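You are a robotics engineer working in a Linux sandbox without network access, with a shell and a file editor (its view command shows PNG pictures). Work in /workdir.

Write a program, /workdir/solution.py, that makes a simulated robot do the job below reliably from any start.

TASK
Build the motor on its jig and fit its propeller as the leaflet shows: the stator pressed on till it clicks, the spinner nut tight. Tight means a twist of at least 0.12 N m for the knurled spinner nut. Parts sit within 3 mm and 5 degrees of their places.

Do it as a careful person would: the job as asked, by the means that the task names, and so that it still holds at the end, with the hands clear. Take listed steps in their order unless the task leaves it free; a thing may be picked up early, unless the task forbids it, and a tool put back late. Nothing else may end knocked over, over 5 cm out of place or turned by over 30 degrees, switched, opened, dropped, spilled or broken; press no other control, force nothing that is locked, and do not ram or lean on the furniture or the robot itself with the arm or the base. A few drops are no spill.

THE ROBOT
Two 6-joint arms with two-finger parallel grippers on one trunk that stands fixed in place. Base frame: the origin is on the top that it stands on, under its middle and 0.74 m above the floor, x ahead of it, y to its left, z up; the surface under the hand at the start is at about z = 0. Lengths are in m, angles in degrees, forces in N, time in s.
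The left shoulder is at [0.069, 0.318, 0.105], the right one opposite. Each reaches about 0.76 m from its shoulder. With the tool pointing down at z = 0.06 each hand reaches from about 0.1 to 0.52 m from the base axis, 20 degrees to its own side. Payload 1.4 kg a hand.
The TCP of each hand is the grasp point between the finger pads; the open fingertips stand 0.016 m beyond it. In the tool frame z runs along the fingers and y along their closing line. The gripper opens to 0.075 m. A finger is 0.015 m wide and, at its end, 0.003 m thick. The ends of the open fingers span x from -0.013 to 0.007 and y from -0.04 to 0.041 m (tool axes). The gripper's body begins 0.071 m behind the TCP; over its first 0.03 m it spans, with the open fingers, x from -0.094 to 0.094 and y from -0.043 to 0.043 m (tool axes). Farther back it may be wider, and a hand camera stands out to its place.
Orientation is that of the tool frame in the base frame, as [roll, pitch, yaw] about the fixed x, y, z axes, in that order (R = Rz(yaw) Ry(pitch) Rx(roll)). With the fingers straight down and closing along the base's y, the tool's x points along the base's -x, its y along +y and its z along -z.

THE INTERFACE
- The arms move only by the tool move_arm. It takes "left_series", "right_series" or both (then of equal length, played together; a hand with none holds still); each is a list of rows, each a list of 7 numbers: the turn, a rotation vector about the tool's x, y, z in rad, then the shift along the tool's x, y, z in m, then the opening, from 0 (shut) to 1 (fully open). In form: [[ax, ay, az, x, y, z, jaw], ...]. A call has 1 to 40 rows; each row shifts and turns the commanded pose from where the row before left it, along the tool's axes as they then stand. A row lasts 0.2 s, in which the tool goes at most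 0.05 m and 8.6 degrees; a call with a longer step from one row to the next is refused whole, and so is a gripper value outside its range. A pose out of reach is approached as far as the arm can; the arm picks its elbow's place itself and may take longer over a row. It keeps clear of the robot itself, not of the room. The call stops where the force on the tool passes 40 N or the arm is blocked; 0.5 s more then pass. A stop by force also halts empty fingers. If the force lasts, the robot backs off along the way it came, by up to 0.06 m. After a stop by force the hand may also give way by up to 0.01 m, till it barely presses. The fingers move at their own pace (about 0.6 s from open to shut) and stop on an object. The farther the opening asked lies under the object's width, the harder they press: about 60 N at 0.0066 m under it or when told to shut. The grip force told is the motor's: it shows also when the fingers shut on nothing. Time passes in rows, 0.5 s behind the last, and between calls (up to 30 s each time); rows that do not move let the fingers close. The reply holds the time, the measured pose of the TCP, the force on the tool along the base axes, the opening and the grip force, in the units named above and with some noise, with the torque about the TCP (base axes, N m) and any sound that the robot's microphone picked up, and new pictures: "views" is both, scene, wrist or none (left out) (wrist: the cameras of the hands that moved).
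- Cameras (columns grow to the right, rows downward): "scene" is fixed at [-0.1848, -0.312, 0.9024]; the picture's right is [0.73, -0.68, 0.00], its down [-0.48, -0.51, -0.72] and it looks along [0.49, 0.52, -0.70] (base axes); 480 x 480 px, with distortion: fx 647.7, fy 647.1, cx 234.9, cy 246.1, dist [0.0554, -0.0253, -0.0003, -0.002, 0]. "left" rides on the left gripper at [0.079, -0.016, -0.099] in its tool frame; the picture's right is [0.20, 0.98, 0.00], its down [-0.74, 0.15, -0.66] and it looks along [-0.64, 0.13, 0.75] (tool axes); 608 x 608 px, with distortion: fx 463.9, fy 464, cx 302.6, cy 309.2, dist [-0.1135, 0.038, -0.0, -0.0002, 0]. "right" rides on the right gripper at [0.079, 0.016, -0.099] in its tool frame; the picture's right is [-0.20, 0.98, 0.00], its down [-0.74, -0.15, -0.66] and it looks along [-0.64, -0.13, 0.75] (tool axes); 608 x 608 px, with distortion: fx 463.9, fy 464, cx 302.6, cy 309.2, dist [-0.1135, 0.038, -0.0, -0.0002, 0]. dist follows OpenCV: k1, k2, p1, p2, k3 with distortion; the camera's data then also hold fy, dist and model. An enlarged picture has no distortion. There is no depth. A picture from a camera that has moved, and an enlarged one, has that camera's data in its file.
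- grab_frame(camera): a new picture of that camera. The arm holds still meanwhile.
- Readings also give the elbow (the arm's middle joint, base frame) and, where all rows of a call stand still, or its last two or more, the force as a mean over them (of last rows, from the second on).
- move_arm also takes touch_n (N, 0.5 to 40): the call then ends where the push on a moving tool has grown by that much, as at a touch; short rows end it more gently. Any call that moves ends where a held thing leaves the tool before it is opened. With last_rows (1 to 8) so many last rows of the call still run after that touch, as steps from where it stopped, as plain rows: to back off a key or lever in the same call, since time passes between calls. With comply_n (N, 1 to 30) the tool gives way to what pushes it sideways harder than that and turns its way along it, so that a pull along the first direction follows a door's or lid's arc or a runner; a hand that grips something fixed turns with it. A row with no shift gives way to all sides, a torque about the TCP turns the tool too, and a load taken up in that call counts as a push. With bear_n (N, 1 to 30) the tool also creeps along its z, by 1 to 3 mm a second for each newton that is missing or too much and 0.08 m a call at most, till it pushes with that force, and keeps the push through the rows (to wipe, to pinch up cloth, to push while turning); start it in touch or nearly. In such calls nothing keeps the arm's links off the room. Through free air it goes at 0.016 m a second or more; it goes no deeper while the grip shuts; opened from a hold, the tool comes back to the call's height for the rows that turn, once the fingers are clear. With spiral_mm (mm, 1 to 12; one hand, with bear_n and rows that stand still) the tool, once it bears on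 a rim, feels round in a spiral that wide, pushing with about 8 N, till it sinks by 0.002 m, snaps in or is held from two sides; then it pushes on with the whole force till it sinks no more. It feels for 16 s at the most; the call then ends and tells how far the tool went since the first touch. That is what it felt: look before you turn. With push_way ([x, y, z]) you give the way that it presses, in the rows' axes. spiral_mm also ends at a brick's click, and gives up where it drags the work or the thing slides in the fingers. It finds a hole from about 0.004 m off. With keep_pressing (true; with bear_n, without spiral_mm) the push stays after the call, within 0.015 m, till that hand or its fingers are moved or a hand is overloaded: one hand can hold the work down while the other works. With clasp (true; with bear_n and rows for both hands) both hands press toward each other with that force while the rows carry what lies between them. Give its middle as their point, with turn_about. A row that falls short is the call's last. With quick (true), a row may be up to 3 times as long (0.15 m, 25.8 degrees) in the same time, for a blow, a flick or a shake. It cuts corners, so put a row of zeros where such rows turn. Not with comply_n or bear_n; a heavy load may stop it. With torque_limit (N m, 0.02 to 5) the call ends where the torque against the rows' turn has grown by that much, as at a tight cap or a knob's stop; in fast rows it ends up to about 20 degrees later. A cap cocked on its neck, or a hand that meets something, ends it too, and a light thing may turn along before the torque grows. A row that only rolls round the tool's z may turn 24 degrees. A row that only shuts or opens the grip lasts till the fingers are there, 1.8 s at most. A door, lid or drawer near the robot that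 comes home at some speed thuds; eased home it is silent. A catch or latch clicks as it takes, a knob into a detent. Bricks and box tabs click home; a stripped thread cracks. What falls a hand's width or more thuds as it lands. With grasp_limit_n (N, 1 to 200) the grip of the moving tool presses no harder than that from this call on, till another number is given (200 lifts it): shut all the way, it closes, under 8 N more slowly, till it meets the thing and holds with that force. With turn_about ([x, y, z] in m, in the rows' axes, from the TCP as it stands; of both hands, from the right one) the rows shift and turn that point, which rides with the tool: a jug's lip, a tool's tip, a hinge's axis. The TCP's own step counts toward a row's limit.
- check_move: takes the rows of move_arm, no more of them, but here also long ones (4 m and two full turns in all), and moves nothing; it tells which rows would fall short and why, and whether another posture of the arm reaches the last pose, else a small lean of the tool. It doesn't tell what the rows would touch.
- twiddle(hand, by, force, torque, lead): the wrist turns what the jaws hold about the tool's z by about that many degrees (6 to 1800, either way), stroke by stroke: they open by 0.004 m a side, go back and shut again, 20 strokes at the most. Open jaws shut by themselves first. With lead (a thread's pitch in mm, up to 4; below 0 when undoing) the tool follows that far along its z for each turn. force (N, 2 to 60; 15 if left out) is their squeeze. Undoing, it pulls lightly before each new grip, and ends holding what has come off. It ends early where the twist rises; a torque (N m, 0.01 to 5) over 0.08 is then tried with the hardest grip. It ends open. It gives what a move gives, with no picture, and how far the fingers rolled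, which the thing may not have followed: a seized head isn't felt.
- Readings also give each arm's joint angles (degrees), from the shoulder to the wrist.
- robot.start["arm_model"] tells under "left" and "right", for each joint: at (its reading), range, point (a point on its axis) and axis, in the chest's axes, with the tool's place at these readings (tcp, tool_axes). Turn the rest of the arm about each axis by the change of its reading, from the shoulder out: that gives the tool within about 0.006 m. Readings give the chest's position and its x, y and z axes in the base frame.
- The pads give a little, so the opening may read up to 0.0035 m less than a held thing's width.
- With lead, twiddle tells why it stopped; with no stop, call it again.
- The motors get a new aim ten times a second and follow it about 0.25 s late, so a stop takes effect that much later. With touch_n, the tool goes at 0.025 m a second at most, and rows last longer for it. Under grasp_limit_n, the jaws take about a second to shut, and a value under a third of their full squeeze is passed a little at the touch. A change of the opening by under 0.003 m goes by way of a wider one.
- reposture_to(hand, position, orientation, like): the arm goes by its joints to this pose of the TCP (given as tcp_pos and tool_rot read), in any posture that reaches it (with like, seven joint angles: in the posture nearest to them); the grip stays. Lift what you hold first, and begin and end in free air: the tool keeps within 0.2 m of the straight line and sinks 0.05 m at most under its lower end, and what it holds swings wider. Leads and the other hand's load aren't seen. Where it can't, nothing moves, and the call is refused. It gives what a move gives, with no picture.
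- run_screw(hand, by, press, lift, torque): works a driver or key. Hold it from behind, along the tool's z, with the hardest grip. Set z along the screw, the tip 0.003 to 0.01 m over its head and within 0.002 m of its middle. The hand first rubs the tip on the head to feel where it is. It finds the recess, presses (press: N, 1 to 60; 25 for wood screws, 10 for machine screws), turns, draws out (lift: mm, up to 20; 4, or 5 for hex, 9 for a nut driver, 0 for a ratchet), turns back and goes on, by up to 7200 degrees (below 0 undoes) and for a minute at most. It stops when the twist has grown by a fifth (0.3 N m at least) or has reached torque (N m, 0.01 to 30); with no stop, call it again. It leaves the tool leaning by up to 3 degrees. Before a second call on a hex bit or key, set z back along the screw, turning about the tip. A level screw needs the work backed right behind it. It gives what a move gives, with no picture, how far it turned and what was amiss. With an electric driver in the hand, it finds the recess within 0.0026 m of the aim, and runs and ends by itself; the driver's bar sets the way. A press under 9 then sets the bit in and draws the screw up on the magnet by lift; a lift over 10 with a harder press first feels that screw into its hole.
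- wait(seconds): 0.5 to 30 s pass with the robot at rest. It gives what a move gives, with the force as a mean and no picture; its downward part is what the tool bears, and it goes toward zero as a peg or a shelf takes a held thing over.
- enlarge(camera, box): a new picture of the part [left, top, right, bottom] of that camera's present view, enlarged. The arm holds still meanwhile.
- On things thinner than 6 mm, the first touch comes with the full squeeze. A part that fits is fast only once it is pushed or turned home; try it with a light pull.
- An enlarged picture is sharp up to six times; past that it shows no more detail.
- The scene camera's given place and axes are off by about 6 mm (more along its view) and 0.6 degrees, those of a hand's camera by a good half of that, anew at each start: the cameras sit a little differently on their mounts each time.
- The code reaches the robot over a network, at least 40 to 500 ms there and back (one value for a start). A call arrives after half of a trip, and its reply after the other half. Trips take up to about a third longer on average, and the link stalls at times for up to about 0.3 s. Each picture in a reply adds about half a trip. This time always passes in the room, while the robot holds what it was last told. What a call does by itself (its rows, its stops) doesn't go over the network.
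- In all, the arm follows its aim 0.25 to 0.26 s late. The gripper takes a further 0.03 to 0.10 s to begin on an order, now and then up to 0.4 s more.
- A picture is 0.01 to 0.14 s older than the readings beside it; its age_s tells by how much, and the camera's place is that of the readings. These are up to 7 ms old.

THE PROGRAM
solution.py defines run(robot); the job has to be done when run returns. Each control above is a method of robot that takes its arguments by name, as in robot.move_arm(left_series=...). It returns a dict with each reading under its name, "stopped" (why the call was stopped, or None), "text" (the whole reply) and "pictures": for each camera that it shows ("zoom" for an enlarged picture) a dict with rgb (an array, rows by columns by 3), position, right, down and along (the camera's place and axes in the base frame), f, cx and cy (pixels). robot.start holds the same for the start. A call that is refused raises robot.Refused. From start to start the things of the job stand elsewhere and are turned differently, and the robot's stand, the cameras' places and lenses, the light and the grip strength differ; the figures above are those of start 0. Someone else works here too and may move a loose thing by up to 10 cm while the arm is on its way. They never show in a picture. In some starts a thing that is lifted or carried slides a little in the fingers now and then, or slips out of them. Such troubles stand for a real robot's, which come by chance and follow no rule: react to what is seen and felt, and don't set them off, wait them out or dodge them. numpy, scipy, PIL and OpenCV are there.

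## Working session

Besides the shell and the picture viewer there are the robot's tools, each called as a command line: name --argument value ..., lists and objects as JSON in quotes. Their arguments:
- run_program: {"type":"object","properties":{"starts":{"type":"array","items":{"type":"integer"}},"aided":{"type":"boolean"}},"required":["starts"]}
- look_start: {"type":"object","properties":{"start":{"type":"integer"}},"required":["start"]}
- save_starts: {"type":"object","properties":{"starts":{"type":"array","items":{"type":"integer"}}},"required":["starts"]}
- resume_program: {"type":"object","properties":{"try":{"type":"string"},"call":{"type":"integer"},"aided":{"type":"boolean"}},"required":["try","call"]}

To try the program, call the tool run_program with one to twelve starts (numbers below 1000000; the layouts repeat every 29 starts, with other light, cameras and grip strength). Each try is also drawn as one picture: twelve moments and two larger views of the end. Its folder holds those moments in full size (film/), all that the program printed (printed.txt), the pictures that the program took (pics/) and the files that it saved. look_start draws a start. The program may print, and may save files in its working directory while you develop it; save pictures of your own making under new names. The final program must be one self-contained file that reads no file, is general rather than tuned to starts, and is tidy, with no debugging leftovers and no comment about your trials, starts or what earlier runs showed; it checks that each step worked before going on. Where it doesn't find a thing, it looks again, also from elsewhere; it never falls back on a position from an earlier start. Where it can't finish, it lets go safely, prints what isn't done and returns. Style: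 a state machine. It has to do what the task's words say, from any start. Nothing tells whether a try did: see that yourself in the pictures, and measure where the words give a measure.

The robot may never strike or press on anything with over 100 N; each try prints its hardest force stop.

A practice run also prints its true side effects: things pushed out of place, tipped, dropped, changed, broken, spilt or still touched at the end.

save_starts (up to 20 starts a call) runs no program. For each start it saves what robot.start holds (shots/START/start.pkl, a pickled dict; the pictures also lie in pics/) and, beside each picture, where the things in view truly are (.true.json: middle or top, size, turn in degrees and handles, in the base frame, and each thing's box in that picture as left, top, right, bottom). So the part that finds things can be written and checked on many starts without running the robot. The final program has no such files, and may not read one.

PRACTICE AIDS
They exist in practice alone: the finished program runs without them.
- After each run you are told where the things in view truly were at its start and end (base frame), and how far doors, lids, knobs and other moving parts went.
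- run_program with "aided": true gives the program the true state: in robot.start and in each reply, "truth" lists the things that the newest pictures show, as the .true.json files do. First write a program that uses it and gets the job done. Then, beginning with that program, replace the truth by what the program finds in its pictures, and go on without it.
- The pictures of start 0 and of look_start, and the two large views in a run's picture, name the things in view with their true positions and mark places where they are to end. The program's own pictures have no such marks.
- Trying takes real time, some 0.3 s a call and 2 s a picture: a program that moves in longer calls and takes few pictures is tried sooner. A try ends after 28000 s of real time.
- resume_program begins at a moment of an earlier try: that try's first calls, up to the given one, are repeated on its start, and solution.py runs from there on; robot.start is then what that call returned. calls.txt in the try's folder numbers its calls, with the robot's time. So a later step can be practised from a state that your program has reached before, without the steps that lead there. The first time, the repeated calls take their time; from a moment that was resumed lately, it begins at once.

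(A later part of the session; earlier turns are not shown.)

```bash
cd /workdir && cat src/c_shapes.py src/e_bench.py
```

```text
# ---------------------------------------------------------------- the gripper

def fingertips():
    """The outline of the fully open fingertips, in the tool's frame."""
    shape = Shape(0.4)
    for side in (-1, 1):
        inward = np.array([0.0, -side, 0.0])
        for start, end, outward, weight in (
                ((4.25, 0.0, 14.7), (-4.05, 0.0, 14.7), inward, 2),
                ((-7.05, 0.0, 13.06), (-20.98, 0.05, -2.3), inward, 1),
                ((5.57, 3.18, 12.7), (5.5, 6.06, -3.3), -inward, 1),
                ((5.05, 0.15, 14.7), (5.05, 0.75, 14.7), UP, 5),
                ((5.25, 1.3, 15.2), (5.25, 1.9, 15.2), UP, 5)):
            ends = [(x, side * (37.5 + y), z) for x, y, z in (start, end)]
            shape.line(*ends, -LIGHT, outward, weight)
    return shape


@lru_cache(maxsize=None)
def gripper(opening):
    """What the fingers, so many millimetres apart, and the palm hide from the hand's camera."""
    shape = Shape(1.0).solid(block((-100, 30), (-100, 100), (-110, -64)))
    tip = [(6, -0.3, 15.8), (-6, -0.3, 15.8), (6, 3.5, 15.8), (-6, 3.5, 15.8)]
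    knee = [(7.5, -0.3, -12), (-29, -0.3, -12), (7.5, 8.5, -12), (-29, 8.5, -12)]
    root = [(13, 0, -66), (-64, 0, -66), (13, 30, -66), (-64, 30, -66)]
    for side in (-1, 1):
        for corners in (tip + knee, knee + root):
            shape.solid(Hull([(x, side * (opening / 2 + y), z) for x, y, z in corners]))
    return shape


@lru_cache(maxsize=None)
def hand_sections(opening):
    """Points on the fingertips, fingers, palm, camera and gripper body, in the tool's frame."""
    def fingers(*layers):
        return [(x, side * (opening / 2 + y), z) for z, back, front, thickness in layers
                for x in np.linspace(back, front, 3) for y in (0, thickness) for side in (-1, 1)]

    sections = (fingers((16, -6, 6, 3.5), (2, -17, 7, 6), (-12, -29, 7.5, 8.5)),
                fingers((-12, -29, 7.5, 8.5), (-32, -55, 9, 12), (-52, -92, 10, 16), (-66, -94, 10, 16)),
                [*product((-90, -44, 2), (-43, 0, 43), (-68, -88)), *product((-95,), (-20, 20), (-110,))],
                [*product((70, 100), (-30, 0, 30), (-92, -121)), *product((0, 35), (-14, 14), (-102, -124))],
                np.vstack([ring(32, z, 6) - (44, 0, 0) for z in (-90, -130, -166)]))
    return [np.array(list(points)) * MM for points in sections]


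WRIST_HOUSING = np.array([(x, y, z - 166) for x in (-78, -143) for z, y, _ in ring(33, 0, 8)]) * MM

# The room about an arm's plate and first joint that the robot keeps the hand out of.
PEDESTAL = (block((-45, 48), (-117, 117), (0, 63)), Barrel(70, 0, 157))


# ---------------------------------------------------------------- the parts, each with z = 0 at its underside

def turned(angle, x, y, z):
    c, s = np.cos(angle * DEG), np.sin(angle * DEG)
    return c * x - s * y, s * x + c * y, z


def square(half):
    return [(half, -half), (half, half), (-half, half), (-half, -half)]


def jig_shape():
    shape = Shape(2.5, 90).outline(square(59.7), 6.6, -LIGHT, side=FAR).flank((42, 10), (42, 32), YELLOW)
    shape.circle(42.0, 34.0, YELLOW, side=FAR).circle(42.1, 34.6, LIGHT, side=NEAR, weight=0.5)
    shape.circle(42.0, 8.0, LIGHT, side=NEAR)
    for at in square(49.5):
        shape.circle(3.86, 8.4, LIGHT, at)
    for angle in range(0, 360, 90):
        shape.flank((2.1, 36), (2.1, 41), -YELLOW, turned(angle, 33, 0, 0)[:2])
    shape.band('cream', 0.8, 22, 35).band('cream', 0.8, 37, 35).band('black', 0.35, 53, 7).band('mat', 0.3, 95, 0)
    shape.patches('black', 0.55, [*ring(62, 7, 4, 45), *ring(66, 7, 4, 33), *ring(66, 7, 4, 57)])
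    return shape.solid(Barrel(41.5, 8, 33.5), block((-59, 59), (-59, 59), (0, 7)))


def foot_shape(rim=ANY, holes=True):
    shape = Shape(1.5, 90).circle(12.47, 27.65).circle(9.71, 27.05).flank((12.47, 14), (12.47, 26))
    shape.circle(14.5, 11.1, side=FAR).flank((14.5, 5), (14.5, 9))
    for angle in range(0, 360, 90):
        hole = turned(angle, 33, 0, 0)[:2]
        if holes:
            shape.circle(2.32, 4, ANY, hole, weight=2)
        shape.circle(6.35, 4, rim, hole, (angle - 85, angle + 85)).circle(21.94, 4, rim, arc=(angle + 22, angle + 68))
        shape.line(turned(angle, 22, -6.5, 4), turned(angle, 33, -6.5, 4), rim)
        shape.line(turned(angle, 33, 6.5, 4), turned(angle, 22, 6.5, 4), rim)
    shape.band('steel', 0.7, 18, 4).band('mat', 0.5, 46, 0)
    shape.patches('steel', 0.7, ring(27, 4, 4)).patches('mat', 0.5, ring(33, 0, 4, 45))
    shape.solid(block((-38, 38), (-6, 6), (0, 3.6)), block((-6, 6), (-38, 38), (0, 3.6)))
    return shape.solid(Barrel(12.1, 0, 27.4, 10.2), Barrel(14.1, 0, 10.8, 10.2), Barrel(21.5, 0, 3.6))


def seat_shape():
    """The jig with the foot on it."""
    return jig_shape().include(foot_shape(-YELLOW, holes=False), 35)


def bearing_shape():
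    shape = Shape(0.6).circle(7.94, 5.85, WARM).circle(5.37, 5.85, -WARM)
    shape.circle(9.14, 6.25, side=FAR).circle(9.42, 0.58, side=NEAR).flank((9.42, 0.6), (9.42, 5.4))
    return shape.band('seal', 0.5, 6.7, 6).band('mat', 0.2, 32, -5).solid(Barrel(9.2, 0, 5.6, 3.8))


def spacer_shape():
    shape = Shape(0.6).circle(9.39, 7.61, YELLOW, side=FAR).circle(9.39, 0.3, YELLOW, side=NEAR)
    shape.circle(6.49, 7.61, side=NEAR).flank((9.29, 0.6), (9.29, 7.3), YELLOW)
    return shape.band('brass', 0.5, 7.8, 8).band('backdrop', 0.5, 16, 4).band('mat', 0.2, 32, -5).solid(Barrel(9.1, 0, 7.4, 6.7))


def stator_shape():
    shape = Shape(1.0, 30).circle(14.75, 14, weight=0.5).circle(12.85, 13.95).circle(12.85, 0.45, side=FAR)
    for angle in range(0, 360, 30):
        shape.line(turned(angle, 22.3, -4, 12.26), turned(angle, 22.3, 4, 12.26), side=NEAR)
        shape.line(turned(angle, 20.5, -3, 13.75), turned(angle, 20.5, 3, 13.75), WARM)
        shape.line(turned(angle, 14.95, 2.5, 13.75), turned(angle, 14.95, -2.5, 13.75), WARM)
    shape.band('copper', 0.5, 17.8, 14).band('mat', 0.3, 32, 0)
    return shape.solid(Barrel(20.0, 0, 13.5, 13.2), Barrel(21.9, 1, 12, 13.2))


def bell_shape():
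    shape = Shape(1.5, 60).circle(27, 31, side=FAR).circle(27, 19.4, side=NEAR).flank((27, 4), (27, 30))
    shape.circle(11.06, 34.8).flank((3.1, 37), (3.1, 53), WARM, weight=2)
    for angle in range(0, 360, 60):
        shape.circle(4.94, 31, ANY, turned(angle, 17.6, 0, 0)[:2])
    shape.band('teal', 0.7, 24.5, 31).band('mat', 0.2, 40, 0)
    return shape.solid(Barrel(26.6, 3, 30.5), Barrel(10.6, 30, 34.4), Barrel(2.6, 33, 54))


# Along a blade: distance from the hub's middle, half the chord, and rise of the high edge.
BLADE = ((14, 5.9, 3.5), (48, 12.4, 4.0), (80, 10.7, 2.5), (107, 7.9, 1.26), (118, 6.2, 0.9), (127, 2.0, 0.3))


def blade_edges():
    return [[(end * side * half, end * out, 5 - side * rise) for out, half, rise in BLADE] for end in (-1, 1) for side in (-1, 1)]


def hub_shape():
    """The propeller, as it is measured from close by."""
    shape = Shape(0.6).circle(11.0, 9.9, side=NEAR).circle(3.33, 9.6)
    for arc in ((-45, 45), (135, 225)):
        shape.circle(11.0, 9.7, -LIGHT, arc=arc, side=FAR).circle(10.85, 0.0, -LIGHT, arc=arc, side=NEAR)
    return shape.solid(Barrel(10.5, 0, 9.5, 3.7))


def propeller_shape():
    shape, edges = Shape(2.5, 180).include(hub_shape(), 0), np.array(blade_edges())
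    for edge in edges:
        for start, end in zip(edge, edge[1:-1]):
            shape.line(start, end, -LIGHT if abs(end[1]) < 110 else ANY, np.array([np.sign(end[0]), 0.0, 0.0]))
    for end in (-1, 1):
        shape.line((-7, end * 107, 5), (7, end * 107, 5), -LIGHT, np.array([0.0, end, 0.0]), weight=3)
    shape.band('black', 0.7, 7.5, 10).band('mat', 0.3, 55, -10)
    shape.patches('black', 0.85, [(0, y, 5) for y in (-95, -75, -50, -25, 25, 50, 75, 95)])
    shape.patches('mat', 0.5, list(product((-22, 22), (-95, -60, 60, 95), (5,))))
    return shape.patches('cream', 0.0, [(0, y, 5) for y in (-120, -112, 112, 120)])


def blades_shape():
    """What the propeller hides."""
    edges = np.array(blade_edges())
    return hub_shape().solid(*(Hull(blade[:, k:k + 2].reshape(-1, 3) * (1.15, 1, 1))
                               for blade in (edges[:2], edges[2:]) for k in range(len(BLADE) - 1)))


def washer_shape():
    shape = Shape(0.6).circle(10.98, 4.65, WARM, side=FAR).circle(10.98, 0.37, WARM, side=NEAR)
    shape.circle(3.23, 4.65, side=NEAR).flank((10.9, 0.6), (10.9, 4.4), WARM)
    return shape.band('red', 0.7, 7, 5).band('mat', 0.2, 32, -5).solid(Barrel(10.6, 0, 4.5, 3.7))


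def nut_shape():
    shape = Shape(0.8).circle(11, 12).circle(11, 0.0, side=NEAR).flank((11, 1), (11, 11))
    shape.flank((11, 12), (9.14, 17)).flank((9.14, 17), (7.2, 21.5)).circle(2.0, 26.3)
    shape.band('steel', 0.7, 6, 12).band('mat', 0.75, 24, 8).band('mat', 0.6, 32, 8)
    return shape.solid(Barrel(10.5, 0, 11.5), Hull(np.vstack([ring(10.6, 11.5, 16), ring(8.9, 17, 16), ring(6.8, 21, 16)])))


def profile_shape():
    """The jig with the whole motor on it, as seen from the side."""
    shape = Shape(1.5).flank((42, 10), (42, 32)).circle(42, 8, LIGHT, side=NEAR, weight=0.5)
    shape.flank((27, 43), (27, 66), weight=2).flank((11, 82), (11, 98), weight=2)
    for radius, height, weight in ((42, 34.6, 0.3), (27, 56.4, 0.5), (11, 82, 1), (11, 87, 1)):
        shape.circle(radius, height, side=NEAR, weight=weight)
    return shape.solid(Barrel(41.5, 8, 34), Barrel(26.6, 41, 67.5))


class Kind:
    """A kind of part. It is described in millimetres and degrees.

    level: about where its underside lies before it is used.
    width, tips: what the fingers span, and the range of heights over its underside at which they may end.
    mouth, catch: the height of its underside as it meets the motor, and how much lower it is surely on its way.
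    lean: how far the hand may lean while fitting it.
    clear, blur: the share of its edges that a picture must show, and how far its height may still be misjudged.
    shape, outline, cover: how it looks from close by and from afar, and what it hides.
    """

    def __init__(self, name, shape, radius, height, level=0, width=0, tips=(0, 0), mouth=0, catch=0, lean=0,
                 clear=0.5, blur=1.5, outline=None, cover=None):
        self.name, self.shape, self.outline, self.cover = name, shape, outline or shape, cover or shape
        self.radius, self.height, self.level = radius * MM, height * MM, level * MM
        self.width, self.tips, self.leeway = width * MM, np.mean(tips) * MM, np.ptp(tips) / 2 * MM
        self.mouth, self.catch = mouth * MM, catch * MM
        self.lean, self.clear, self.blur = lean * DEG, clear, blur * MM
        self.skin = np.vstack([ring(radius, 0, 6), ring(radius, height, 6)]) * MM


JIG = Kind('jig', jig_shape(), 70, 43, clear=0.4)
SEAT = Kind('jig with the foot', seat_shape(), 56, 63, clear=0.3)
PROFILE = Kind('motor', profile_shape(), 44, 104, clear=0.4)
FOOT = Kind('motor foot', foot_shape(), 39.5, 28, width=25, tips=(12, 20), mouth=43, catch=3, lean=15)
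BEARING = Kind('bearing', bearing_shape(), 9.5, 6, level=10, width=19, tips=(1.7, 3.7), mouth=63, catch=1, lean=9)
SPACER = Kind('brass spacer', spacer_shape(), 9.5, 8, level=10, width=19, tips=(2.2, 5.6), mouth=63, catch=1.3, lean=9)
STATOR = Kind('stator', stator_shape(), 23, 14, width=45, tips=(0, 7), mouth=62.5, catch=1.5, lean=12)
BELL = Kind('rotor bell', bell_shape(), 27, 54.5, width=54, tips=(12, 22), mouth=63, catch=8, lean=15, clear=0.42)
PROPELLER = Kind('propeller', hub_shape(), 11, 10, level=12, width=22, tips=(0, 7), mouth=91.5, catch=4.5, lean=18,
                 blur=4.0, outline=propeller_shape(), cover=blades_shape())
WASHER = Kind('red washer', washer_shape(), 11, 5, level=10, width=22, tips=(0, 2.8), mouth=91.5, catch=3, lean=12)
NUT = Kind('spinner nut', nut_shape(), 11, 26, width=22, tips=(2.5, 9.5), mouth=91.5, lean=12, clear=0.62)
PROPELLER.skin = np.vstack([PROPELLER.skin, np.reshape(blade_edges(), (-1, 3)) * MM])
PARTS = (FOOT, BEARING, SPACER, STATOR, BELL, PROPELLER, WASHER, NUT)
RINGS = (BEARING, SPACER, WASHER)

# The leaflet's steps, each with the height of the part's underside when it is home.
STEPS = ((FOOT, 0.035), (BEARING, 0.043), (SPACER, 0.049), (BEARING, 0.057), (STATOR, 0.046),
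         (BELL, 0.037), (PROPELLER, 0.072), (WASHER, 0.082), (NUT, 0.087))


# ---------------------------------------------------------------- the bench

CELL = 0.005
CELLS = np.dstack([*np.meshgrid(np.arange(-0.4, 1.0, CELL), np.arange(-1.1, 1.1, CELL), indexing='ij'), np.zeros((280, 440))])
COARSE = CELLS[3::6, 3::6].reshape(-1, 3)
MAST = Hull([*ring(58, 0, 8), *ring(58, 95, 8), *(ring(34, 600, 8) - (170, 0, 0))])
LEAFLET_WIDTH, LEAFLET_PROFILE = 0.42, ((0, 0), (0.141, 0.265), (0.193, 0))


def cell_of(points):
    """Where the points lie in the maps of the bench."""
    index = np.clip(np.rint((points[..., :2] - CELLS[0, 0, :2]) / CELL).astype(int), 0, np.array(CELLS.shape[:2]) - 1)
    return index[..., 0], index[..., 1]


class Sighting:
    def __init__(self, kind, frame, merit):
        self.kind, self.frame, self.merit = kind, frame, merit

    @property
    def place(self):
        return self.frame[:3, 3]

    @property
    def rank(self):
        """A small thing seen within a large one is likely a bit of it."""
        return self.merit + 2 * self.kind.outline.radius

    def overlaps(self, other):
        return apart(self.place, other.place) < (0.03 if self.kind is other.kind else max(self.kind.radius, other.kind.radius))


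class Bench:
    """What the pictures have told about the bench: bare mat, the leaflet, and where things lie.

    doubt is how far a thing may seem to lie off its level, through errors in the cameras' places.
    """

    def __init__(self, doubt):
        self.doubt = doubt
        self.weight, self.mat, self.paper = np.zeros((3, *CELLS.shape[:2]))
        self.bare = np.zeros(CELLS.shape[:2], bool)
        self.searched = np.zeros(len(COARSE))
        self.sightings, self.mistakes, self.leaflet = [], [], None
        self.fence = self.trace_fence()

    def digest(self, view, screens, kinds, farthest=0.62):
        plain = view.in_plain_sight(screens)
        self.map_ground(view, plain)
        self.searched += (1 - self.searched) * 0.8 * self.coverage(view, view.in_plain_sight(screens, 32))
        for kind in kinds:
            for guess in spot(view, kind.outline, kind.level, plain, farthest):
                if not self.behind_leaflet(guess[None, :3, 3], view.eye)[0]:
                    self.examine(view, screens, kind, guess)

    def examine(self, view, screens, kind, guess):
        shape = kind.outline
        told = any(turning for *_, turning in shape.faces)
        turns = np.array([-1, 0, 1]) * shape.turns[1] if told else shape.turns
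        tilt = 0.015 + 2 * self.doubt
        slack = (0.008, 0.008, self.doubt, tilt, tilt, 0.08 if shape.symmetry else 0.001)
        frame, support, share = locate(view, shape, [guess @ upright(0, 0, 0, turn) for turn in turns],
                                       0.003 + shape.radius / 10, slack, screens)
        if support * min(1.0, share / 0.7) > 0.42:
            self.note(Sighting(kind, frame, support - 0.3 * np.linalg.norm(view.eye - frame[:3, 3])))

    def note(self, new):
        """Keep a sighting unless a better one, or a mistake, lies at the same place."""
        rivals = [old for old in self.sightings if old.overlaps(new)]
        mistakes = [old for old in self.mistakes if old.kind is new.kind and old.overlaps(new)]
        if all(old.rank < new.rank for old in rivals + mistakes):
            self.sightings = [old for old in self.sightings if old not in rivals] + [new]

    def best(self, kind):
        return max((seen for seen in self.sightings if seen.kind is kind), key=lambda seen: seen.merit, default=None)

    def forget(self, place, radius):
        self.sightings = [seen for seen in self.sightings if apart(seen.place, place) > radius]

    def search_anew(self, place):
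        self.searched[apart(COARSE, place) < 0.25] = 0

    # -- the ground

    def map_ground(self, view, plain):
        pixels, sight = view.project(CELLS), view.eye - CELLS
        distance = np.linalg.norm(sight, axis=-1)
        weight = view.sample(plain, pixels) * (sight @ view.frame[:3, 2] < -0.5 * distance) * view.eye[2] / distance ** 3
        mat = view.sample(view.paint('mat'), pixels)
        self.weight += weight
        self.mat += weight * mat
        self.paper += weight * view.sample(view.paint('cream'), pixels)
        self.bare = np.where(weight > 8, mat, self.bare | (mat & (weight > 0.2)))
        self.fence = self.trace_fence()

    def trace_fence(self):
        """The room over the bench as far as it has been seen, and between the arms."""
        solid = cv2.erode(np.uint8(self.mat > 0.5 * self.weight), np.ones((7, 7), np.uint8))
        corners = [*CELLS[::3, ::3][solid[::3, ::3] > 0], *product((0.0, 0.4), (-0.3, 0.3), (0.0,))]
        return ConvexHull(np.array(corners)[:, :2]).equations

    def beyond_fence(self, points):
        return (points[..., :2] @ self.fence[:, :2].T + self.fence[:, 2]).max(-1)

    def room(self):
        """For each cell, how far it is to the nearest place that is not known to be bare mat."""
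        bare = cv2.morphologyEx(np.uint8(self.bare), cv2.MORPH_CLOSE, np.ones((2, 2), np.uint8))
        room = cv2.distanceTransform(bare, cv2.DIST_L2, 5) * CELL
        for seen in self.sightings:
            if seen.merit > 0.35:
                room = np.minimum(room, apart(CELLS, seen.place) - seen.kind.radius)
        return room

    def strip_way(self, place):
        """The direction of the strip that a ring lies on, if it does."""
        cells = CELLS[(self.paper > 0.4 * self.weight) & (apart(CELLS, place) < 0.055)]
        if len(cells) < 35 or np.sum(apart(cells, place) < 0.02) < 5:
            return None
        way = np.linalg.eigh(np.cov(cells[:, :2].T))[1][:, 1]
        return np.arctan2(way[1], way[0])

    def coverage(self, view, plain):
        """How well a view shows each of the coarse cells."""
        sight = view.eye - COARSE
        distance = np.linalg.norm(sight, axis=1)
        shown = view.sample(plain, view.project(COARSE)) & view.shows(view.project(COARSE), 28)
        shown &= (sight @ view.frame[:3, 2] < -0.5 * distance) & (distance < 0.62)
        shown[shown] = ~(self.behind_leaflet(COARSE[shown], view.eye) | MAST.hides(COARSE[shown], view.eye))
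        return shown * np.clip((0.66 - distance) / 0.2, 0, 1)

    # -- the leaflet

    def behind_leaflet(self, points, eye):
        return self.leaflet.hides(points, eye) if self.leaflet else np.zeros(len(points), bool)

    def find_leaflet(self, jig):
        """Look in the maps for its lower edge, with mat before it and at its ends and paper behind it."""
        mat, paper = (cv2.blur(share / (self.weight + 0.05), (3, 3)) for share in (self.mat, self.paper))
        near = [cv2.dilate(np.uint8(share > 0.5), np.ones((7, 7), np.uint8)) > 0 for share in (mat, paper)]
        middles = CELLS[::2, ::2][(near[0] & near[1] & (apart(CELLS, jig) < 0.5))[::2, ::2]]
        if not len(middles):
            return False
        along = np.linspace(-0.47, 0.47, 15) * LEAFLET_WIDTH
        before = np.array([(-0.015, y, 0) for y in along])
        behind = np.array([(x, y, 0) for x in (0.015, 0.04) for y in along])
        beside = np.array([(0.008, side * (LEAFLET_WIDTH / 2 + y), 0) for side in (-1, 1) for y in (0.012, 0.03, 0.05)])
        yaws, scores = np.arange(-100, 101, 2) * DEG, []
        for yaw in yaws:
            front, back, ends = (cell_of(middles[:, None] + points @ spin(UP * yaw).T) for points in (before, behind, beside))
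            scores.append(mat[front].mean(1) * (paper - mat)[back].mean(1) + 0.1 * (mat - paper)[ends].mean(1))
        scores = np.array(scores)
        if scores.max() < 0.4:
            return False
        corners = [(x, side * LEAFLET_WIDTH / 2, z) for x, z in LEAFLET_PROFILE for side in (-1, 1)]
        likely = [carry(upright(*middles[k], yaws[row]), corners) for row, k in np.argwhere(scores > scores.max() - 0.012)]
        self.leaflet = Hull(np.vstack(likely) / MM)
        self.sightings = [seen for seen in self.sightings if self.leaflet.gap(seen.place + UP * 0.02) > 0]
        return True
```

```bash
cd /workdir && cat src/d_arm.py
```

```text
# ---------------------------------------------------------------- the arms

FULL_OPENING = 0.075
FINGERTIP = 15.8 * MM
SAG = 0.01
OCTAHEDRON = np.vstack([np.eye(3), -np.eye(3)])


class Trouble(Exception):
    """A step did not work out."""


class Blocked(Trouble):
    """The robot kept an arm from coming too near to the robot itself."""


def tipped(point, axes):
    """The tool's pose with those axes and the fingertips at the point."""
    return pose(point - axes[:, 2] * FINGERTIP, axes)


def holding(hold, point, yaw, axis=UP):
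    """The tool's pose, facing along yaw, that stands a part held at hold on the point."""
    axes = fingers_down(yaw)
    axes = turn_between(axes @ hold[:3, 2], axis) @ axes
    return pose(point - axes @ hold[:3, 3], axes)


def facing(tool):
    return np.arctan2(tool[1, 1], tool[0, 1]) - np.pi / 2


class Link:
    """The robot, with its newest readings and the sounds that it has heard."""

    def __init__(self, robot):
        self.robot, self.state, self.heard = robot, dict(robot.start), set()

    def call(self, control, **arguments):
        try:
            reply = getattr(self.robot, control)(**arguments)
        except self.robot.Refused as refusal:
            raise Trouble(f'{control} was refused: {refusal}') from refusal
        self.state.update(reply)
        self.heard.update(sound for sound in ('snap', 'crack') if sound in reply.get('text', ''))
        return reply


class Arm:
    """One arm with its camera.

    tool is the measured pose, corrected for the joints' offsets. aim is where the tool would be
    if nothing were in its way: the joints are soft, so it presses with about 1 N for each
    millimetre that the aim lies beyond what it touches.
    """

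    def __init__(self, link, side):
        self.link, self.side, self.outward = link, side, 1 if side == 'left' else -1
        self.base = np.array([0.06, 0.3 * self.outward, 0.105])
        self.opening = min(self.reading('grip_width'), FULL_OPENING)
        self.offsets = np.zeros(6)
        self.lens = View(link.call('grab_frame', camera=side)['pictures'][side])
        self.mount = inverse(self.read_pose()) @ self.lens.frame
        self.aim, self.parked = self.tool, False
        self.held, self.hold = None, None

    def reading(self, name):
        return self.link.state[f'{self.side}_{name}']

    def read_pose(self):
        return pose(self.reading('tcp_pos'), Rotation.from_euler('xyz', self.reading('tool_rot'), degrees=True).as_matrix())

    def corrected(self, read):
        return from_polar(self.base, to_polar(self.base, read) + self.offsets)

    def polar(self, tool):
        """The polar pose that the motors read when the tool is there."""
        return to_polar(self.base, tool) - self.offsets

    @property
    def tool(self):
        return self.corrected(self.read_pose())

    def azimuth(self, point):
        return np.arctan2(point[1] - self.base[1], point[0] - self.base[0])

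    def slack(self, tool):
        return polar_slack(self.polar(tool))

    def raised(self, azimuth, lean=32 * DEG, roll=0.0):
        """A pose with the upper arm nearly upright and the hand high and close in."""
        joints = (azimuth, -10 * DEG, 108 * DEG - lean, 82 * DEG, 0.0, roll)
        return from_polar(self.base, joints_polar(joints) + self.offsets)

    def grips(self, kind):
        return abs(self.reading('grip_width') - kind.width + 1.5 * MM) < 3.5 * MM

    # -- the room that it takes

    def hand(self, tool):
        """Groups of points on the hand and on what it holds."""
        opening = self.held.width if self.held else self.opening
        groups = [carry(tool, points) for points in hand_sections(round(opening / MM))]
        return groups + [carry(tool @ self.hold, self.held.skin)] if self.held else groups

    def lowest(self, tool):
        return np.vstack(self.hand(tool))[:, 2].min()

    def limbs(self, tool):
        """The shoulder, the elbow, and groups of points on the wrist and the forearm."""
        polar = to_polar(self.base, tool)
        out, lift, pitch = level_way(polar[0]), polar_joints(polar)[0][1], polar[3]
        shoulder = self.base + SHOULDER_OUT * out
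        elbow = shoulder + UPPER_ARM * (np.sin(lift) * out + np.cos(lift) * UP)
        wrist = self.base + (polar[1] - WRIST_LINK * np.sin(pitch)) * out + (polar[2] - WRIST_LINK * np.cos(pitch)) * UP
        housing = carry(from_polar(self.base, polar * (1, 1, 1, 1, 1, 0)), WRIST_HOUSING)
        return shoulder, elbow, [housing, (np.linspace(elbow, wrist, 4)[:, None] + 0.035 * OCTAHEDRON).reshape(-1, 3)]

    def upper_arm(self, tool):
        shoulder, elbow, _ = self.limbs(tool)
        return Hull((np.array([shoulder - UP * 0.1, shoulder, elbow])[:, None] + 0.055 * OCTAHEDRON).reshape(-1, 3) / MM)

    def gap_to_itself(self, tool):
        """How far the hand is from the arm's own pedestal and upper arm, going by what the motors read."""
        read = from_polar(self.base, self.polar(tool))
        hand, (shoulder, elbow, _) = np.vstack(self.hand(read)), self.limbs(read)
        gaps = [solid.gap(hand - self.base * (1, 1, 0)).min() for solid in PEDESTAL]
        return min(*gaps, distance_to_line(hand, shoulder, elbow).min() - 0.034)

    def solids(self, tool):
        return [Hull(points / MM) for points in self.hand(tool) + self.limbs(tool)[2]] + [self.upper_arm(tool)]

    # -- moving

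    def play(self, rows, **options):
        """Gives whether the torque limit ended the move; any other stop is trouble."""
        rows = [[*map(float, row), float(self.opening / FULL_OPENING)] for row in rows]
        for first in range(0, len(rows), 40):
            reply = self.link.call('move_arm', **{f'{self.side}_series': rows[first:first + 40]}, **options)
            stopped = reply['stopped']
            blocked = 'would meet' in reply['text'] and np.linalg.norm(self.tool[:3, 3] - self.aim[:3, 3]) > 0.008
            if stopped or blocked:
                self.aim = shifted(self.tool, -UP * SAG)
            if stopped and 'torque_limit' in options and 'torque' in stopped:
                return True
            if stopped:
                raise Trouble(f'the {self.side} arm was stopped: {stopped}')
            if blocked:
                raise Blocked(f'the {self.side} arm has come too near to the robot itself')
        return False

    def way(self, start, goal, stride):
        """Poses that lead from start to goal, sweeping about the arm's base, a row's step apart."""
        ends = to_polar(self.base, start), to_polar(self.base, goal)
        trial = [from_polar(self.base, polar) for polar in np.linspace(*ends, 7)]
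        steps = [inverse(a) @ b for a, b in zip(trial, trial[1:])]
        count = 6 * max(max(np.linalg.norm(step[:3, 3]) / stride, np.linalg.norm(spin_vector(step[:3, :3])) / (7.5 * DEG))
                        for step in steps)
        return [from_polar(self.base, polar) for polar in np.linspace(*ends, int(count) + 2)[1:]]

    def follow(self, *legs, **options):
        """Lead the aim through legs of (goal, stride)."""
        poses = [self.aim]
        for goal, stride in legs:
            poses += self.way(poses[-1], goal, stride)
        read = [from_polar(self.base, self.polar(there)) for there in poses]
        steps = [inverse(a) @ b for a, b in zip(read, read[1:])]
        self.aim, self.parked = poses[-1], False
        return self.play([[*spin_vector(step[:3, :3]), *step[:3, 3]] for step in steps], **options)

    def move(self, *goals, stride=0.035):
        """Go through the goals in free air, making up for where the tool has come to rest."""
        self.aim = self.tool
        self.follow(*((goal, stride) for goal in goals))

    def settle(self, goal, stride=0.035):
        self.move(goal, stride=stride)
        self.move(goal, stride=stride)

    def push(self, *shifts, stride=0.0017):
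        self.follow(*((shifted(self.aim, shift), stride) for shift in np.cumsum(shifts, axis=0)))

    def relax(self):
        self.follow((self.tool, 0.005))

    def ease(self):
        """After a descent, take the weight off the joints' friction, so that a jolt won't let the tool sink."""
        self.push(UP * 0.004 * apart(self.tool[:3, 3], self.base), stride=0.005)

    def tap(self, shift, lift, drop, twist=0.0):
        """Rise, shift and come down, always from the same side so that the joints' friction repeats."""
        aside = 0.004 * level_way(self.azimuth(self.aim[:3, 3]) + np.pi / 2)
        top = shifted(swung(self.aim, self.aim[:3, 3], UP * twist), shift * (1, 1, 0) + UP * lift)
        self.follow((shifted(self.aim, 0.7 * lift * UP), 0.01), (shifted(top, aside), 0.01), (shifted(top, aside), 0.01),
                    (top, 0.002), (shifted(top, -drop * UP), 0.0017))

    def lower_to(self, point, tolerance):
        """Work the tool down onto the point against the joints' friction."""
        for _ in range(8):
            miss = point - self.tool[:3, 3]
            aside = np.hypot(miss[0], miss[1]) > 0.002
            if not aside and abs(miss[2]) < tolerance:
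                break
            if aside or miss[2] > 0:
                self.tap(miss, 0.009, 0.0085 - miss[2])
            else:
                self.push(UP * miss[2] * (0.7 if miss[2] < -0.002 else 1.0), stride=0.002)

    def touch_down(self):
        """Sink till something carries the hand's load."""
        start, bottom = self.tool, self.lowest(self.tool)
        for depth in np.arange(min(bottom, 0.016), bottom + 0.02, 0.004):
            self.follow((shifted(start, -UP * depth), 0.002))
            if self.tool[2, 3] - self.aim[2, 3] > 0.004:
                break

    def set_jaws(self, opening):
        self.opening = float(np.clip(opening, 0, FULL_OPENING))
        self.play([np.zeros(6)])

    # -- looking

    def screens(self):
        return [(gripper(round(self.reading('grip_width') / MM)), self.tool)]

    def look(self):
        return View(self.link.call('grab_frame', camera=self.side)['pictures'][self.side], self.tool @ self.mount)

    def look_at(self, point, radius):
        """An enlarged picture that takes in a ball of that radius about the point."""
        self.lens.frame, size = self.tool @ self.mount, self.lens.size
        half = np.clip(radius * self.lens.scale(point), size / 11, size / 2)
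        middle = np.clip(self.lens.project(point), half, size - half)
        box = [int(edge) for edge in (*(middle - half), *(middle + half))]
        return View(self.link.call('enlarge', camera=self.side, box=box)['pictures']['zoom'], self.lens.frame)

    def calibrate_camera(self):
        """Find where the camera sits on the hand from its view of the open fingertips."""
        self.set_jaws(FULL_OPENING)
        tips = [carry(self.tool, (-0.003, side * FULL_OPENING / 2, 0.008)) for side in (-1, 1)]
        views = [self.look_at(tip, 0.017) for tip in tips]
        for view in views:
            view.frame = self.mount
        shape, depths = fingertips(), np.arange(-14, 15) * 0.7 * MM
        found = scan(views[0], shape, [pose()], lattice(0.011, 0.5 * MM, depths), grain=0.4 * MM)[0]
        ray = unit(carry(found, (0, -FULL_OPENING / 2, 0.014)) - self.mount[:3, 3])
        found = scan(views[1], shape, [found], np.outer(np.arange(-80, 81) * 0.25 * MM, ray), grain=0.4 * MM)[0]
        found, support, _ = fit(views, shape, found, (0.005,) * 3 + (0.002,) * 3, reach=0.8 * MM, prior=pose())
        if support > 0.5:
            self.mount = inverse(found) @ self.mount
        return support > 0.5


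def calibrate_arms(arms, looks, jig):
    """Set the arms' offsets so that all looks of (arm, read pose, jig in the tool's frame) agree on one level jig."""
    usual = np.array([1.5 * DEG, 5 * MM, 5 * MM, 3 * DEG, 2.5 * DEG, 3 * DEG])

    def misses(values):
        for arm, offsets in zip(arms, values[3:].reshape(-1, 6)):
            arm.offsets = offsets * usual
        out = [values[3:]]
        for arm, read, seen in looks:
            frame, far = arm.corrected(read) @ seen, (np.linalg.norm(seen[:3, 3] - arm.mount[:3, 3]) / 0.25) ** 2
            out += [(frame[:3, 3] - (*values[:2], 0)) / (1.2 * MM * far), frame[:2, 2] / (0.25 * DEG * far),
                    [wrap(heading(frame) - values[2], np.pi / 2) / (0.4 * DEG * far)]]
        return np.concatenate(out)

    start = np.concatenate([jig[:2, 3], [heading(jig)], *(arm.offsets / usual for arm in arms)])
    best = least_squares(misses, start, loss='soft_l1', f_scale=2.0).x
    misses(best)
    return upright(*best[:2], 0, best[2])
```

```bash
cd /workdir && cat src/f_plan.py
```

```text
# ---------------------------------------------------------------- choosing poses and routes

CRUISE = 0.075
REACH_MARGIN = 3

# Ways to look at a point: the hand's turn, its lean outward and sideways, the point's place
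# across the picture, and its distance as a share of the one asked for.
VIEWS = np.array(list(product(np.arange(-100, 101, 20) * DEG, np.arange(-30, 70, 5) * DEG, np.arange(-30, 31, 15) * DEG,
                              (-0.25, 0.0, 0.25), (0.8, 1.0, 1.3))))

# Holding the bell: how far the fingers point down, their tips' height, and how far short of the axis they end.
BRACE_DIP, BRACE_HEIGHT, BRACE_SHORT = 28 * DEG, 0.055, 0.007


def cheapest(options, what):
    """The best of some (cost, ...) options, without its cost."""
    cost, *best = min(options, key=lambda option: option[0], default=(np.inf,))
    if not np.isfinite(cost):
        raise Trouble(f'there is no {what}')
    return best[0] if len(best) == 1 else best


def gap_to_blades(hub, place):
    """How far a place is from the line of the propeller's blades, as seen from above."""
    x, y, _ = carry(inverse(upright(*hub[:3, 3], heading(hub))), place)
    return np.hypot(x, max(abs(y) - BLADE[-1][0] * MM, 0))


def on_bell(axis, yaw, away=0.0):
    """The pose of a hand that comes along yaw to grip the bell's side, while it still is that far away."""
    tips = UP * BRACE_HEIGHT - level_way(yaw - heading(axis)) * (BRACE_SHORT + away)
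    return axis @ tipped(tips, fingers_down(yaw - heading(axis), np.pi / 2 - BRACE_DIP))


class Planner:
    """Poses and routes that are within reach and keep clear of what is known."""

    def __init__(self, arms):
        self.arms, self.bench = arms, Bench(doubt=0.036)
        self.jig, self.motor = None, []
        self.visited, self.grasps_tried, self.braces_tried, self.shyness = [], [], [], 0.0

    def other(self, arm):
        return self.arms[1 - self.arms.index(arm)]

    def furniture(self):
        """Pairs of a solid and the distance to keep from it."""
        return [(MAST, 0.025 + self.shyness)] + ([(self.bench.leaflet, 0.035)] if self.bench.leaflet else [])

    def walls(self, arm, at_once=False):
        """The furniture and the other arm: where it will be parked, or where it is if there will be no parking it first."""
        other = self.other(arm)
        tool = other.tool if other.parked or at_once else self.berth(other)
        return self.furniture() + [(solid, 0.025 + self.shyness) for solid in other.solids(tool)]

    def obstacles(self, arm, spare=None, at_once=False):
        """The walls, the jig and the parts; the parts that stand at spare are left out."""
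        found = self.walls(arm, at_once)
        things = [(seen.kind, seen.frame) for seen in self.bench.sightings if seen.merit > 0.35]
        if self.jig is not None:
            found.append((Hull(carry(self.jig, np.array(list(product((-60, 60), (-60, 60), (-9, 8)))) * MM) / MM), 0.006))
            found.append((Barrel(42, 0, 41, at=self.jig[:2, 3] / MM), 0.006))
            things += [(kind, self.jig @ frame) for kind, frame in self.motor]
        for kind, frame in things:
            if kind is not JIG and (spare is None or apart(frame[:3, 3], spare) > 0.015):
                found.append((Hull(carry(frame, kind.skin) / MM), 0.012))
        return found

    def crowding(self, arm, tool, obstacles):
        """Zero in the clear, about one at a touch, and more beyond."""
        points = np.vstack(arm.hand(tool) + arm.limbs(tool)[2])
        gaps = [solid.gap(points).min() / margin for solid, margin in obstacles]
        gaps.append((arm.gap_to_itself(tool) - self.shyness / 2) / 0.009)
        gaps.append((0.07 - self.bench.beyond_fence(points).max()) / 0.04)
        return float(np.sum(np.maximum(1 - np.array(gaps), 0) ** 2))

    # -- routes

    def aloft(self, arm, tool, height, inward=0.0):
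        """The nearest pose over the tool's with all of the hand and its load that high."""
        out = level_way(arm.azimuth(tool[:3, 3]))
        for pull, lean in product(inward + np.arange(0, 0.3, 0.025), np.arange(0, 41, 4) * DEG):
            there = shifted(swung(tool, tool[:3, 3], np.cross(out, UP) * lean), -out * pull)
            there = shifted(there, UP * max(height - arm.lowest(there), 0))
            if arm.slack(there) > REACH_MARGIN:
                return there
        return arm.raised(arm.polar(tool)[0], roll=np.clip(arm.polar(tool)[5], -1.9, 1.9))

    def route(self, arm, goal):
        """Poses to pass through on the way to the goal."""
        start, obstacles = arm.tool, self.obstacles(arm, at_once=True)
        routes = [[], [arm.raised(arm.polar(end)[0], roll=arm.polar(end)[5]) for end in (start, goal)]]
        for height, inward in product(CRUISE + np.array([0.005, 0.04, 0.08]), (0.0, 0.07, 0.14)):
            over = [self.aloft(arm, end, height) for end in (start, goal)]
            drawn = [self.aloft(arm, end, height, inward) for end in (start, goal) if inward]
            routes.append([over[0], *drawn, over[1]])
        options = []
        for stops in routes:
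            ends = [start, *stops, goal]
            poses = [there for a, b in zip(ends, ends[1:]) for there in arm.way(a, b, 0.03)]
            cost = 0.02 * len(poses)
            for there in poses:
                away = min(apart(there[:3, 3], end[:3, 3]) for end in (start, goal))
                low = min(CRUISE - arm.lowest(there), 2 * (away - 0.01))
                cost += self.crowding(arm, there, obstacles) + (max(low, 0) / 0.015) ** 2 + max(1 - arm.slack(there), 0) / 2
                if options and cost > min(option[0] for option in options):
                    break
            options.append((cost, stops))
        return cheapest(options, 'route')

    def travel(self, arm, goal):
        stride = 0.025 if arm.held else 0.035
        stops = self.route(arm, goal)
        if stops:
            arm.move(*(stop for stop in stops for _ in range(2)), stride=stride)
        arm.settle(goal, stride)
        if np.linalg.norm(arm.tool[:3, 3] - goal[:3, 3]) > 0.03:
            raise Blocked(f'the {arm.side} arm does not get to where it should')

    def berth(self, arm):
        """The raised pose in which the arm waits while the other works."""
        options = []
        for turn in range(-40, 51, 10):
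            tool = arm.raised(turn * DEG * arm.outward)
            over_jig = 0.0 if self.jig is None else max(0.2 - apart(tool[:3, 3], self.jig[:3, 3]), 0)
            options.append((self.crowding(arm, tool, self.furniture()) + abs(turn - 20) / 400 + over_jig, tool))
        return cheapest(options, 'place to park')

    def park(self, arm):
        if not arm.parked:
            self.travel(arm, self.berth(arm))
            arm.parked = True

    # -- places to look from

    def next_view(self, focus, radius):
        """The arm and the raised pose that show most of what is not yet searched about the focus."""
        reach = np.min([apart(COARSE, arm.base) for arm in self.arms], axis=0)
        need = (1 - self.bench.searched) * (0.15 + np.exp(-(apart(COARSE, focus) / radius) ** 2))
        need *= (reach > 0.06) & ((reach < 0.54) | (apart(COARSE, focus) < radius / 2)) & (COARSE[:, 0] > -0.12)
        need *= np.where(self.bench.beyond_fence(COARSE) < 0.1, 1.0, 0.3)
        options = []
        for arm in self.arms:
            obstacles, now = self.obstacles(arm), arm.polar(arm.tool)
            arm.lens.frame = arm.mount
            plain = arm.lens.in_plain_sight([(gripper(round(FULL_OPENING / MM)), pose())], 32)
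            for choice in product(range(-120, 121, 15), (32, 20, 5) if self.bench.leaflet else (32,), (-112, 0, 112)):
                tool = arm.raised(*np.array(choice) * DEG)
                if (arm, choice) not in self.visited and self.crowding(arm, tool, obstacles) < 0.1:
                    arm.lens.frame = tool @ arm.mount
                    effort = 1 + 0.12 * abs(choice[0] * DEG - now[0]) + 0.06 * abs(choice[2] * DEG - now[5]) + 0.2 * arm.parked
                    options.append((-need @ self.bench.coverage(arm.lens, plain) / effort, arm, choice, tool))
        arm, choice, tool = cheapest(options, 'place left to look from')
        self.visited.append((arm, choice))
        return arm, tool

    def viewpoint(self, arm, point, distance, turn=0.0):
        """The cost of the best pose, turned about that far, whose camera shows the point clear of the fingers; and that pose."""
        out, obstacles = level_way(arm.azimuth(point)), self.obstacles(arm)
        screens = [solid for solid, _ in self.walls(arm)]
        if self.motor and apart(point, self.jig[:3, 3]) > 0.03:
            screens += [Hull(carry(self.jig @ frame, kind.skin) / MM) for kind, frame in self.motor]
        yaw, lean, sway, across, share = VIEWS.T
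        leaning = Rotation.from_rotvec(np.outer(lean, np.cross(out, UP)) + np.outer(sway, out))
        axes = (leaning * Rotation.from_rotvec(np.outer(yaw, UP))).as_matrix() @ fingers_down(arm.azimuth(point))
        sights = np.einsum('nij,nj->ni', axes, unit(np.outer(across, (0, 1, 0)) + (-np.sin(24 * DEG), 0, np.cos(24 * DEG))))
        eyes = point - sights * (distance * share)[:, None]
        costs = 1.5 * np.abs(yaw - turn) + np.abs(lean) + np.arccos(-sights[:, 2]) ** 2
        costs += 2 * np.abs(sway) + 3 * np.abs(across) + 4 * np.abs(share - 1)
        best = (np.inf, None)
        for index in np.argsort(costs):
            if costs[index] >= best[0]:
                break
            tool = pose(eyes[index] - axes[index] @ (arm.mount[:3, 3] * (1, 0, 1)), axes[index])
            if arm.slack(tool) > REACH_MARGIN:
                cost = costs[index] + 10 * self.crowding(arm, tool, obstacles) + max(0.06 - arm.lowest(tool), 0) / 0.005
                if cost < best[0]:
                    hidden = [solid.hides(point + 0.02 * OCTAHEDRON, eyes[index]) for solid in (*screens, arm.upper_arm(tool))]
                    cost += 9 * np.any(hidden, axis=0).mean()
                best = min(best, (cost, tool), key=lambda option: option[0])
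        return best

    # -- places to take hold and to let go

    def fitting(self, arm, kind, hold, obstacles):
        """The cost and the yaw of the best pose from which a part held like that can be fitted."""
        azimuth, options = arm.azimuth(self.jig[:3, 3]), [(np.inf, 0.0)]
        point = carry(self.jig, (0, 0, kind.mouth + 0.014))
        yaws = azimuth + np.arange(-100, 101, 10) * DEG
        if kind is FOOT:
            square = azimuth + wrap(heading(self.jig) - heading(holding(hold, point, azimuth) @ hold), np.pi / 2)
            yaws = square + np.array([-1, 0, 1]) * np.pi / 2
        for yaw in yaws:
            tool = holding(hold, point, yaw)
            if arm.slack(tool) > REACH_MARGIN:
                turn = abs(yaw - azimuth - (50 * DEG if kind is NUT else 0))
                covered = [max(1 - gap_to_blades(tool @ hold, seen.place) / 0.09, 0) for seen in self.bench.sightings
                           if kind is PROPELLER and seen.kind in (WASHER, NUT)]
                options.append((3 * self.crowding(arm, tool, obstacles) + 0.15 * turn + 1 / arm.slack(tool) + sum(covered), yaw))
        return min(options)

    def grasp(self, arm, kind, frame, to_fit):
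        """The cost and the tool's axes of the best grasp; to_fit asks that it also serves at the jig."""
        point = carry(frame, (0, 0, kind.tips))
        azimuth, obstacles = arm.azimuth(point), self.obstacles(arm, spare=point)
        along = heading(frame) + np.pi / 2 if kind is PROPELLER else self.bench.strip_way(point) if kind in RINGS else None
        yaws = np.arange(-110, 111, 10) * DEG + (azimuth if along is None else 0)
        if along is not None:
            yaws = along + np.add.outer((0, np.pi), np.array([-15, -8, 0, 8, 15]) * DEG).ravel()
        tried = [yaw for other, place, yaw in self.grasps_tried if other is arm and apart(place, point) < 0.015]
        best, opening = (np.inf, None), arm.opening
        arm.opening = min(kind.width + 0.02, FULL_OPENING)
        for lean in sorted(np.arange(-30, 37, 3) * DEG, key=abs):
            base = 2 * abs(lean) + (self.fitness(arm, kind, lean) if to_fit else 0.0)
            for yaw in yaws:
                cost = base + (0.1 * abs(wrap(yaw - azimuth)) if along is None else abs(wrap(yaw - along, np.pi)))
                cost += sum(0.7 + 1.5 * np.exp(-(wrap(yaw - old) / (25 * DEG)) ** 2) for old in tried)
                tool = tipped(point, fingers_down(yaw, lean))
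                slack = min(arm.slack(tool), arm.slack(shifted(tool, UP * 0.022))) if cost < best[0] else 0
                if slack > REACH_MARGIN:
                    cluttered = 1 - self.bench.bare[cell_of(arm.hand(tool)[0])].mean()
                    cost += 5 * self.crowding(arm, tool, obstacles) + 0.5 * cluttered + 1 / slack
                    best = min(best, (cost, tool[:3, :3]), key=lambda option: option[0])
        arm.opening = opening
        return best

    def fitness(self, arm, kind, lean):
        """The cost of fitting a part that was grasped with that lean."""
        if abs(lean) > kind.lean + 1e-6:
            return np.inf
        hold = inverse(tipped(UP * kind.tips, fingers_down(0, lean)))
        cost, _ = self.fitting(arm, BELL if kind is FOOT else kind, hold, [])
        return cost + 1 - np.ptp(self.stroke(arm, lean, [])) / np.pi if kind is NUT else cost

    def resting_place(self, arm, builder):
        """A pose that stands the held part on bare mat where the builder can take it well."""
        room, obstacles, options = self.bench.room(), self.obstacles(arm), []
        places = CELLS[::4, ::4].reshape(-1, 3)
        places = places[(np.abs(apart(places, builder.base) - 0.3) < 0.1) & (np.abs(apart(places, arm.base) - 0.33) < 0.16)]
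        costs = 30 * np.maximum(arm.held.radius + 0.05 - room[cell_of(places)], 0) + 2 * np.abs(apart(places, builder.base) - 0.3)
        costs += 0.7 * apart(places, arm.tool[:3, 3])
        for index, turn in product(np.argsort(costs)[:120], np.arange(-100, 101, 20) * DEG):
            tool = holding(arm.hold, places[index], arm.azimuth(places[index]) + turn)
            tool = shifted(tool, -UP * arm.lowest(tool))
            if min(arm.slack(tool), arm.slack(shifted(tool, UP * 0.025))) > REACH_MARGIN:
                tight = np.maximum(0.02 - room[cell_of(carry(tool @ arm.hold, arm.held.skin))], 0).max() / 0.01
                options.append((costs[index] + tight + 3 * self.crowding(arm, tool, obstacles) + 0.1 * abs(turn), tool))
        return cheapest(options, 'room to set the part down')

    def sweep(self, arm, hub):
        """Poses along which the shut fingers push a blade round."""
        walls, options = self.walls(arm), []
        for end, sense, lean in product((-1, 1), (-1, 1), np.array([0, 10, 20]) * DEG):
            ways = heading(hub) + end * np.pi / 2 + sense * np.arange(-40, 51, 10) * DEG
            axes = fingers_down(arm.azimuth(hub[:3, 3]), lean)
            tools = [tipped(hub[:3, 3] + 0.065 * level_way(way) - UP * 0.006, axes) for way in ways]
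            if min(arm.slack(shifted(tool, UP * rise)) for tool in tools for rise in (0, 0.025)) > REACH_MARGIN:
                options.append((sum(self.crowding(arm, tool, walls) for tool in tools) + lean, tools))
        return cheapest(options, 'way to push the blades aside')

    # -- turning the nut

    def on_nut(self, yaw, lean):
        return tipped(carry(self.jig, (0, 0, NUT.mouth + NUT.tips)), fingers_down(yaw, lean))

    def stroke(self, arm, lean, obstacles, middle=0.0, half=105 * DEG):
        """The first and the last yaw of the longest clockwise turn on the nut, within half of the middle one.

        The middle is counted from the way that the arm reaches out.
        """
        best, first = (0.0, 0.0), None
        for yaw in arm.azimuth(self.jig[:3, 3]) + middle + np.arange(half, -half - DEG, -5 * DEG):
            tool = self.on_nut(yaw, lean)
            if arm.slack(tool) > REACH_MARGIN and self.crowding(arm, tool, obstacles) < 0.25:
                first = yaw if first is None else first
                best = max(best, (first, yaw), key=np.ptp)
            else:
                first = None
        return best

    def free_stroke(self, arm):
        """The lean, the first and the last yaw for turning the nut while the other hand is away."""
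        obstacles = self.obstacles(arm, spare=self.jig[:3, 3])
        strokes = [(lean, *self.stroke(arm, lean, obstacles)) for lean in np.arange(0, 16, 3) * DEG]
        return cheapest([(last - first + 3 * lean, lean, first, last) for lean, first, last in strokes
                         if first - last > 40 * DEG], 'room to turn the nut')

    def strokes_beside(self, arm, yaw, solids):
        """Short strokes on the nut that lean away from a hand coming along yaw, with their costs."""
        for lean in np.array([-23, -28, -33]) * DEG:
            first, last = self.stroke(arm, lean, self.furniture(), wrap(yaw - arm.azimuth(self.jig[:3, 3])), 45 * DEG)
            yaws, costs = np.arange(first, last - DEG, -5 * DEG), []
            for there in yaws:
                tool = self.on_nut(there, lean)
                camera = arm.hand(tool)[3]
                gap = min(solid.gap(np.vstack([camera, camera + UP * 0.03])).min() for solid in solids)
                costs.append(4 * max(1 - gap / 0.055, 0) ** 2 + 1 / arm.slack(tool) + 0.3 * abs(wrap(there - yaw)) - 2 * lean)
            yield from ((max(costs[k:k + 6]), (lean, yaws[k], yaws[k + 5])) for k in range(len(yaws) - 5))

    def bracing(self, holder, builder):
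        """The yaw along which one hand holds the bell, and the stroke that the other has room for beside it."""
        axis, room, walls, options = self.jig[:3, 3], self.bench.room(), self.walls(holder), []
        for turn in np.arange(-60, 61, 10) * DEG:
            yaw = holder.azimuth(axis) + turn
            tools = [on_bell(self.jig, yaw, away) for away in (0.0, 0.05)]
            if min(holder.slack(tool) for tool in tools) > REACH_MARGIN:
                cluttered = np.mean([room[cell_of(holder.hand(tool)[3])] < 0.01 for tool in tools])
                cost = 3 * sum(self.crowding(holder, tool, walls) for tool in tools) + cluttered + abs(turn)
                cost += 0.6 * sum(abs(old - yaw) < 5 * DEG for old in self.braces_tried)
                strokes = self.strokes_beside(builder, yaw, holder.solids(tools[0])[2:6])
                options += [(cost + more, yaw, stroke) for more, stroke in strokes]
        return cheapest(options, 'way to hold the bell')
```

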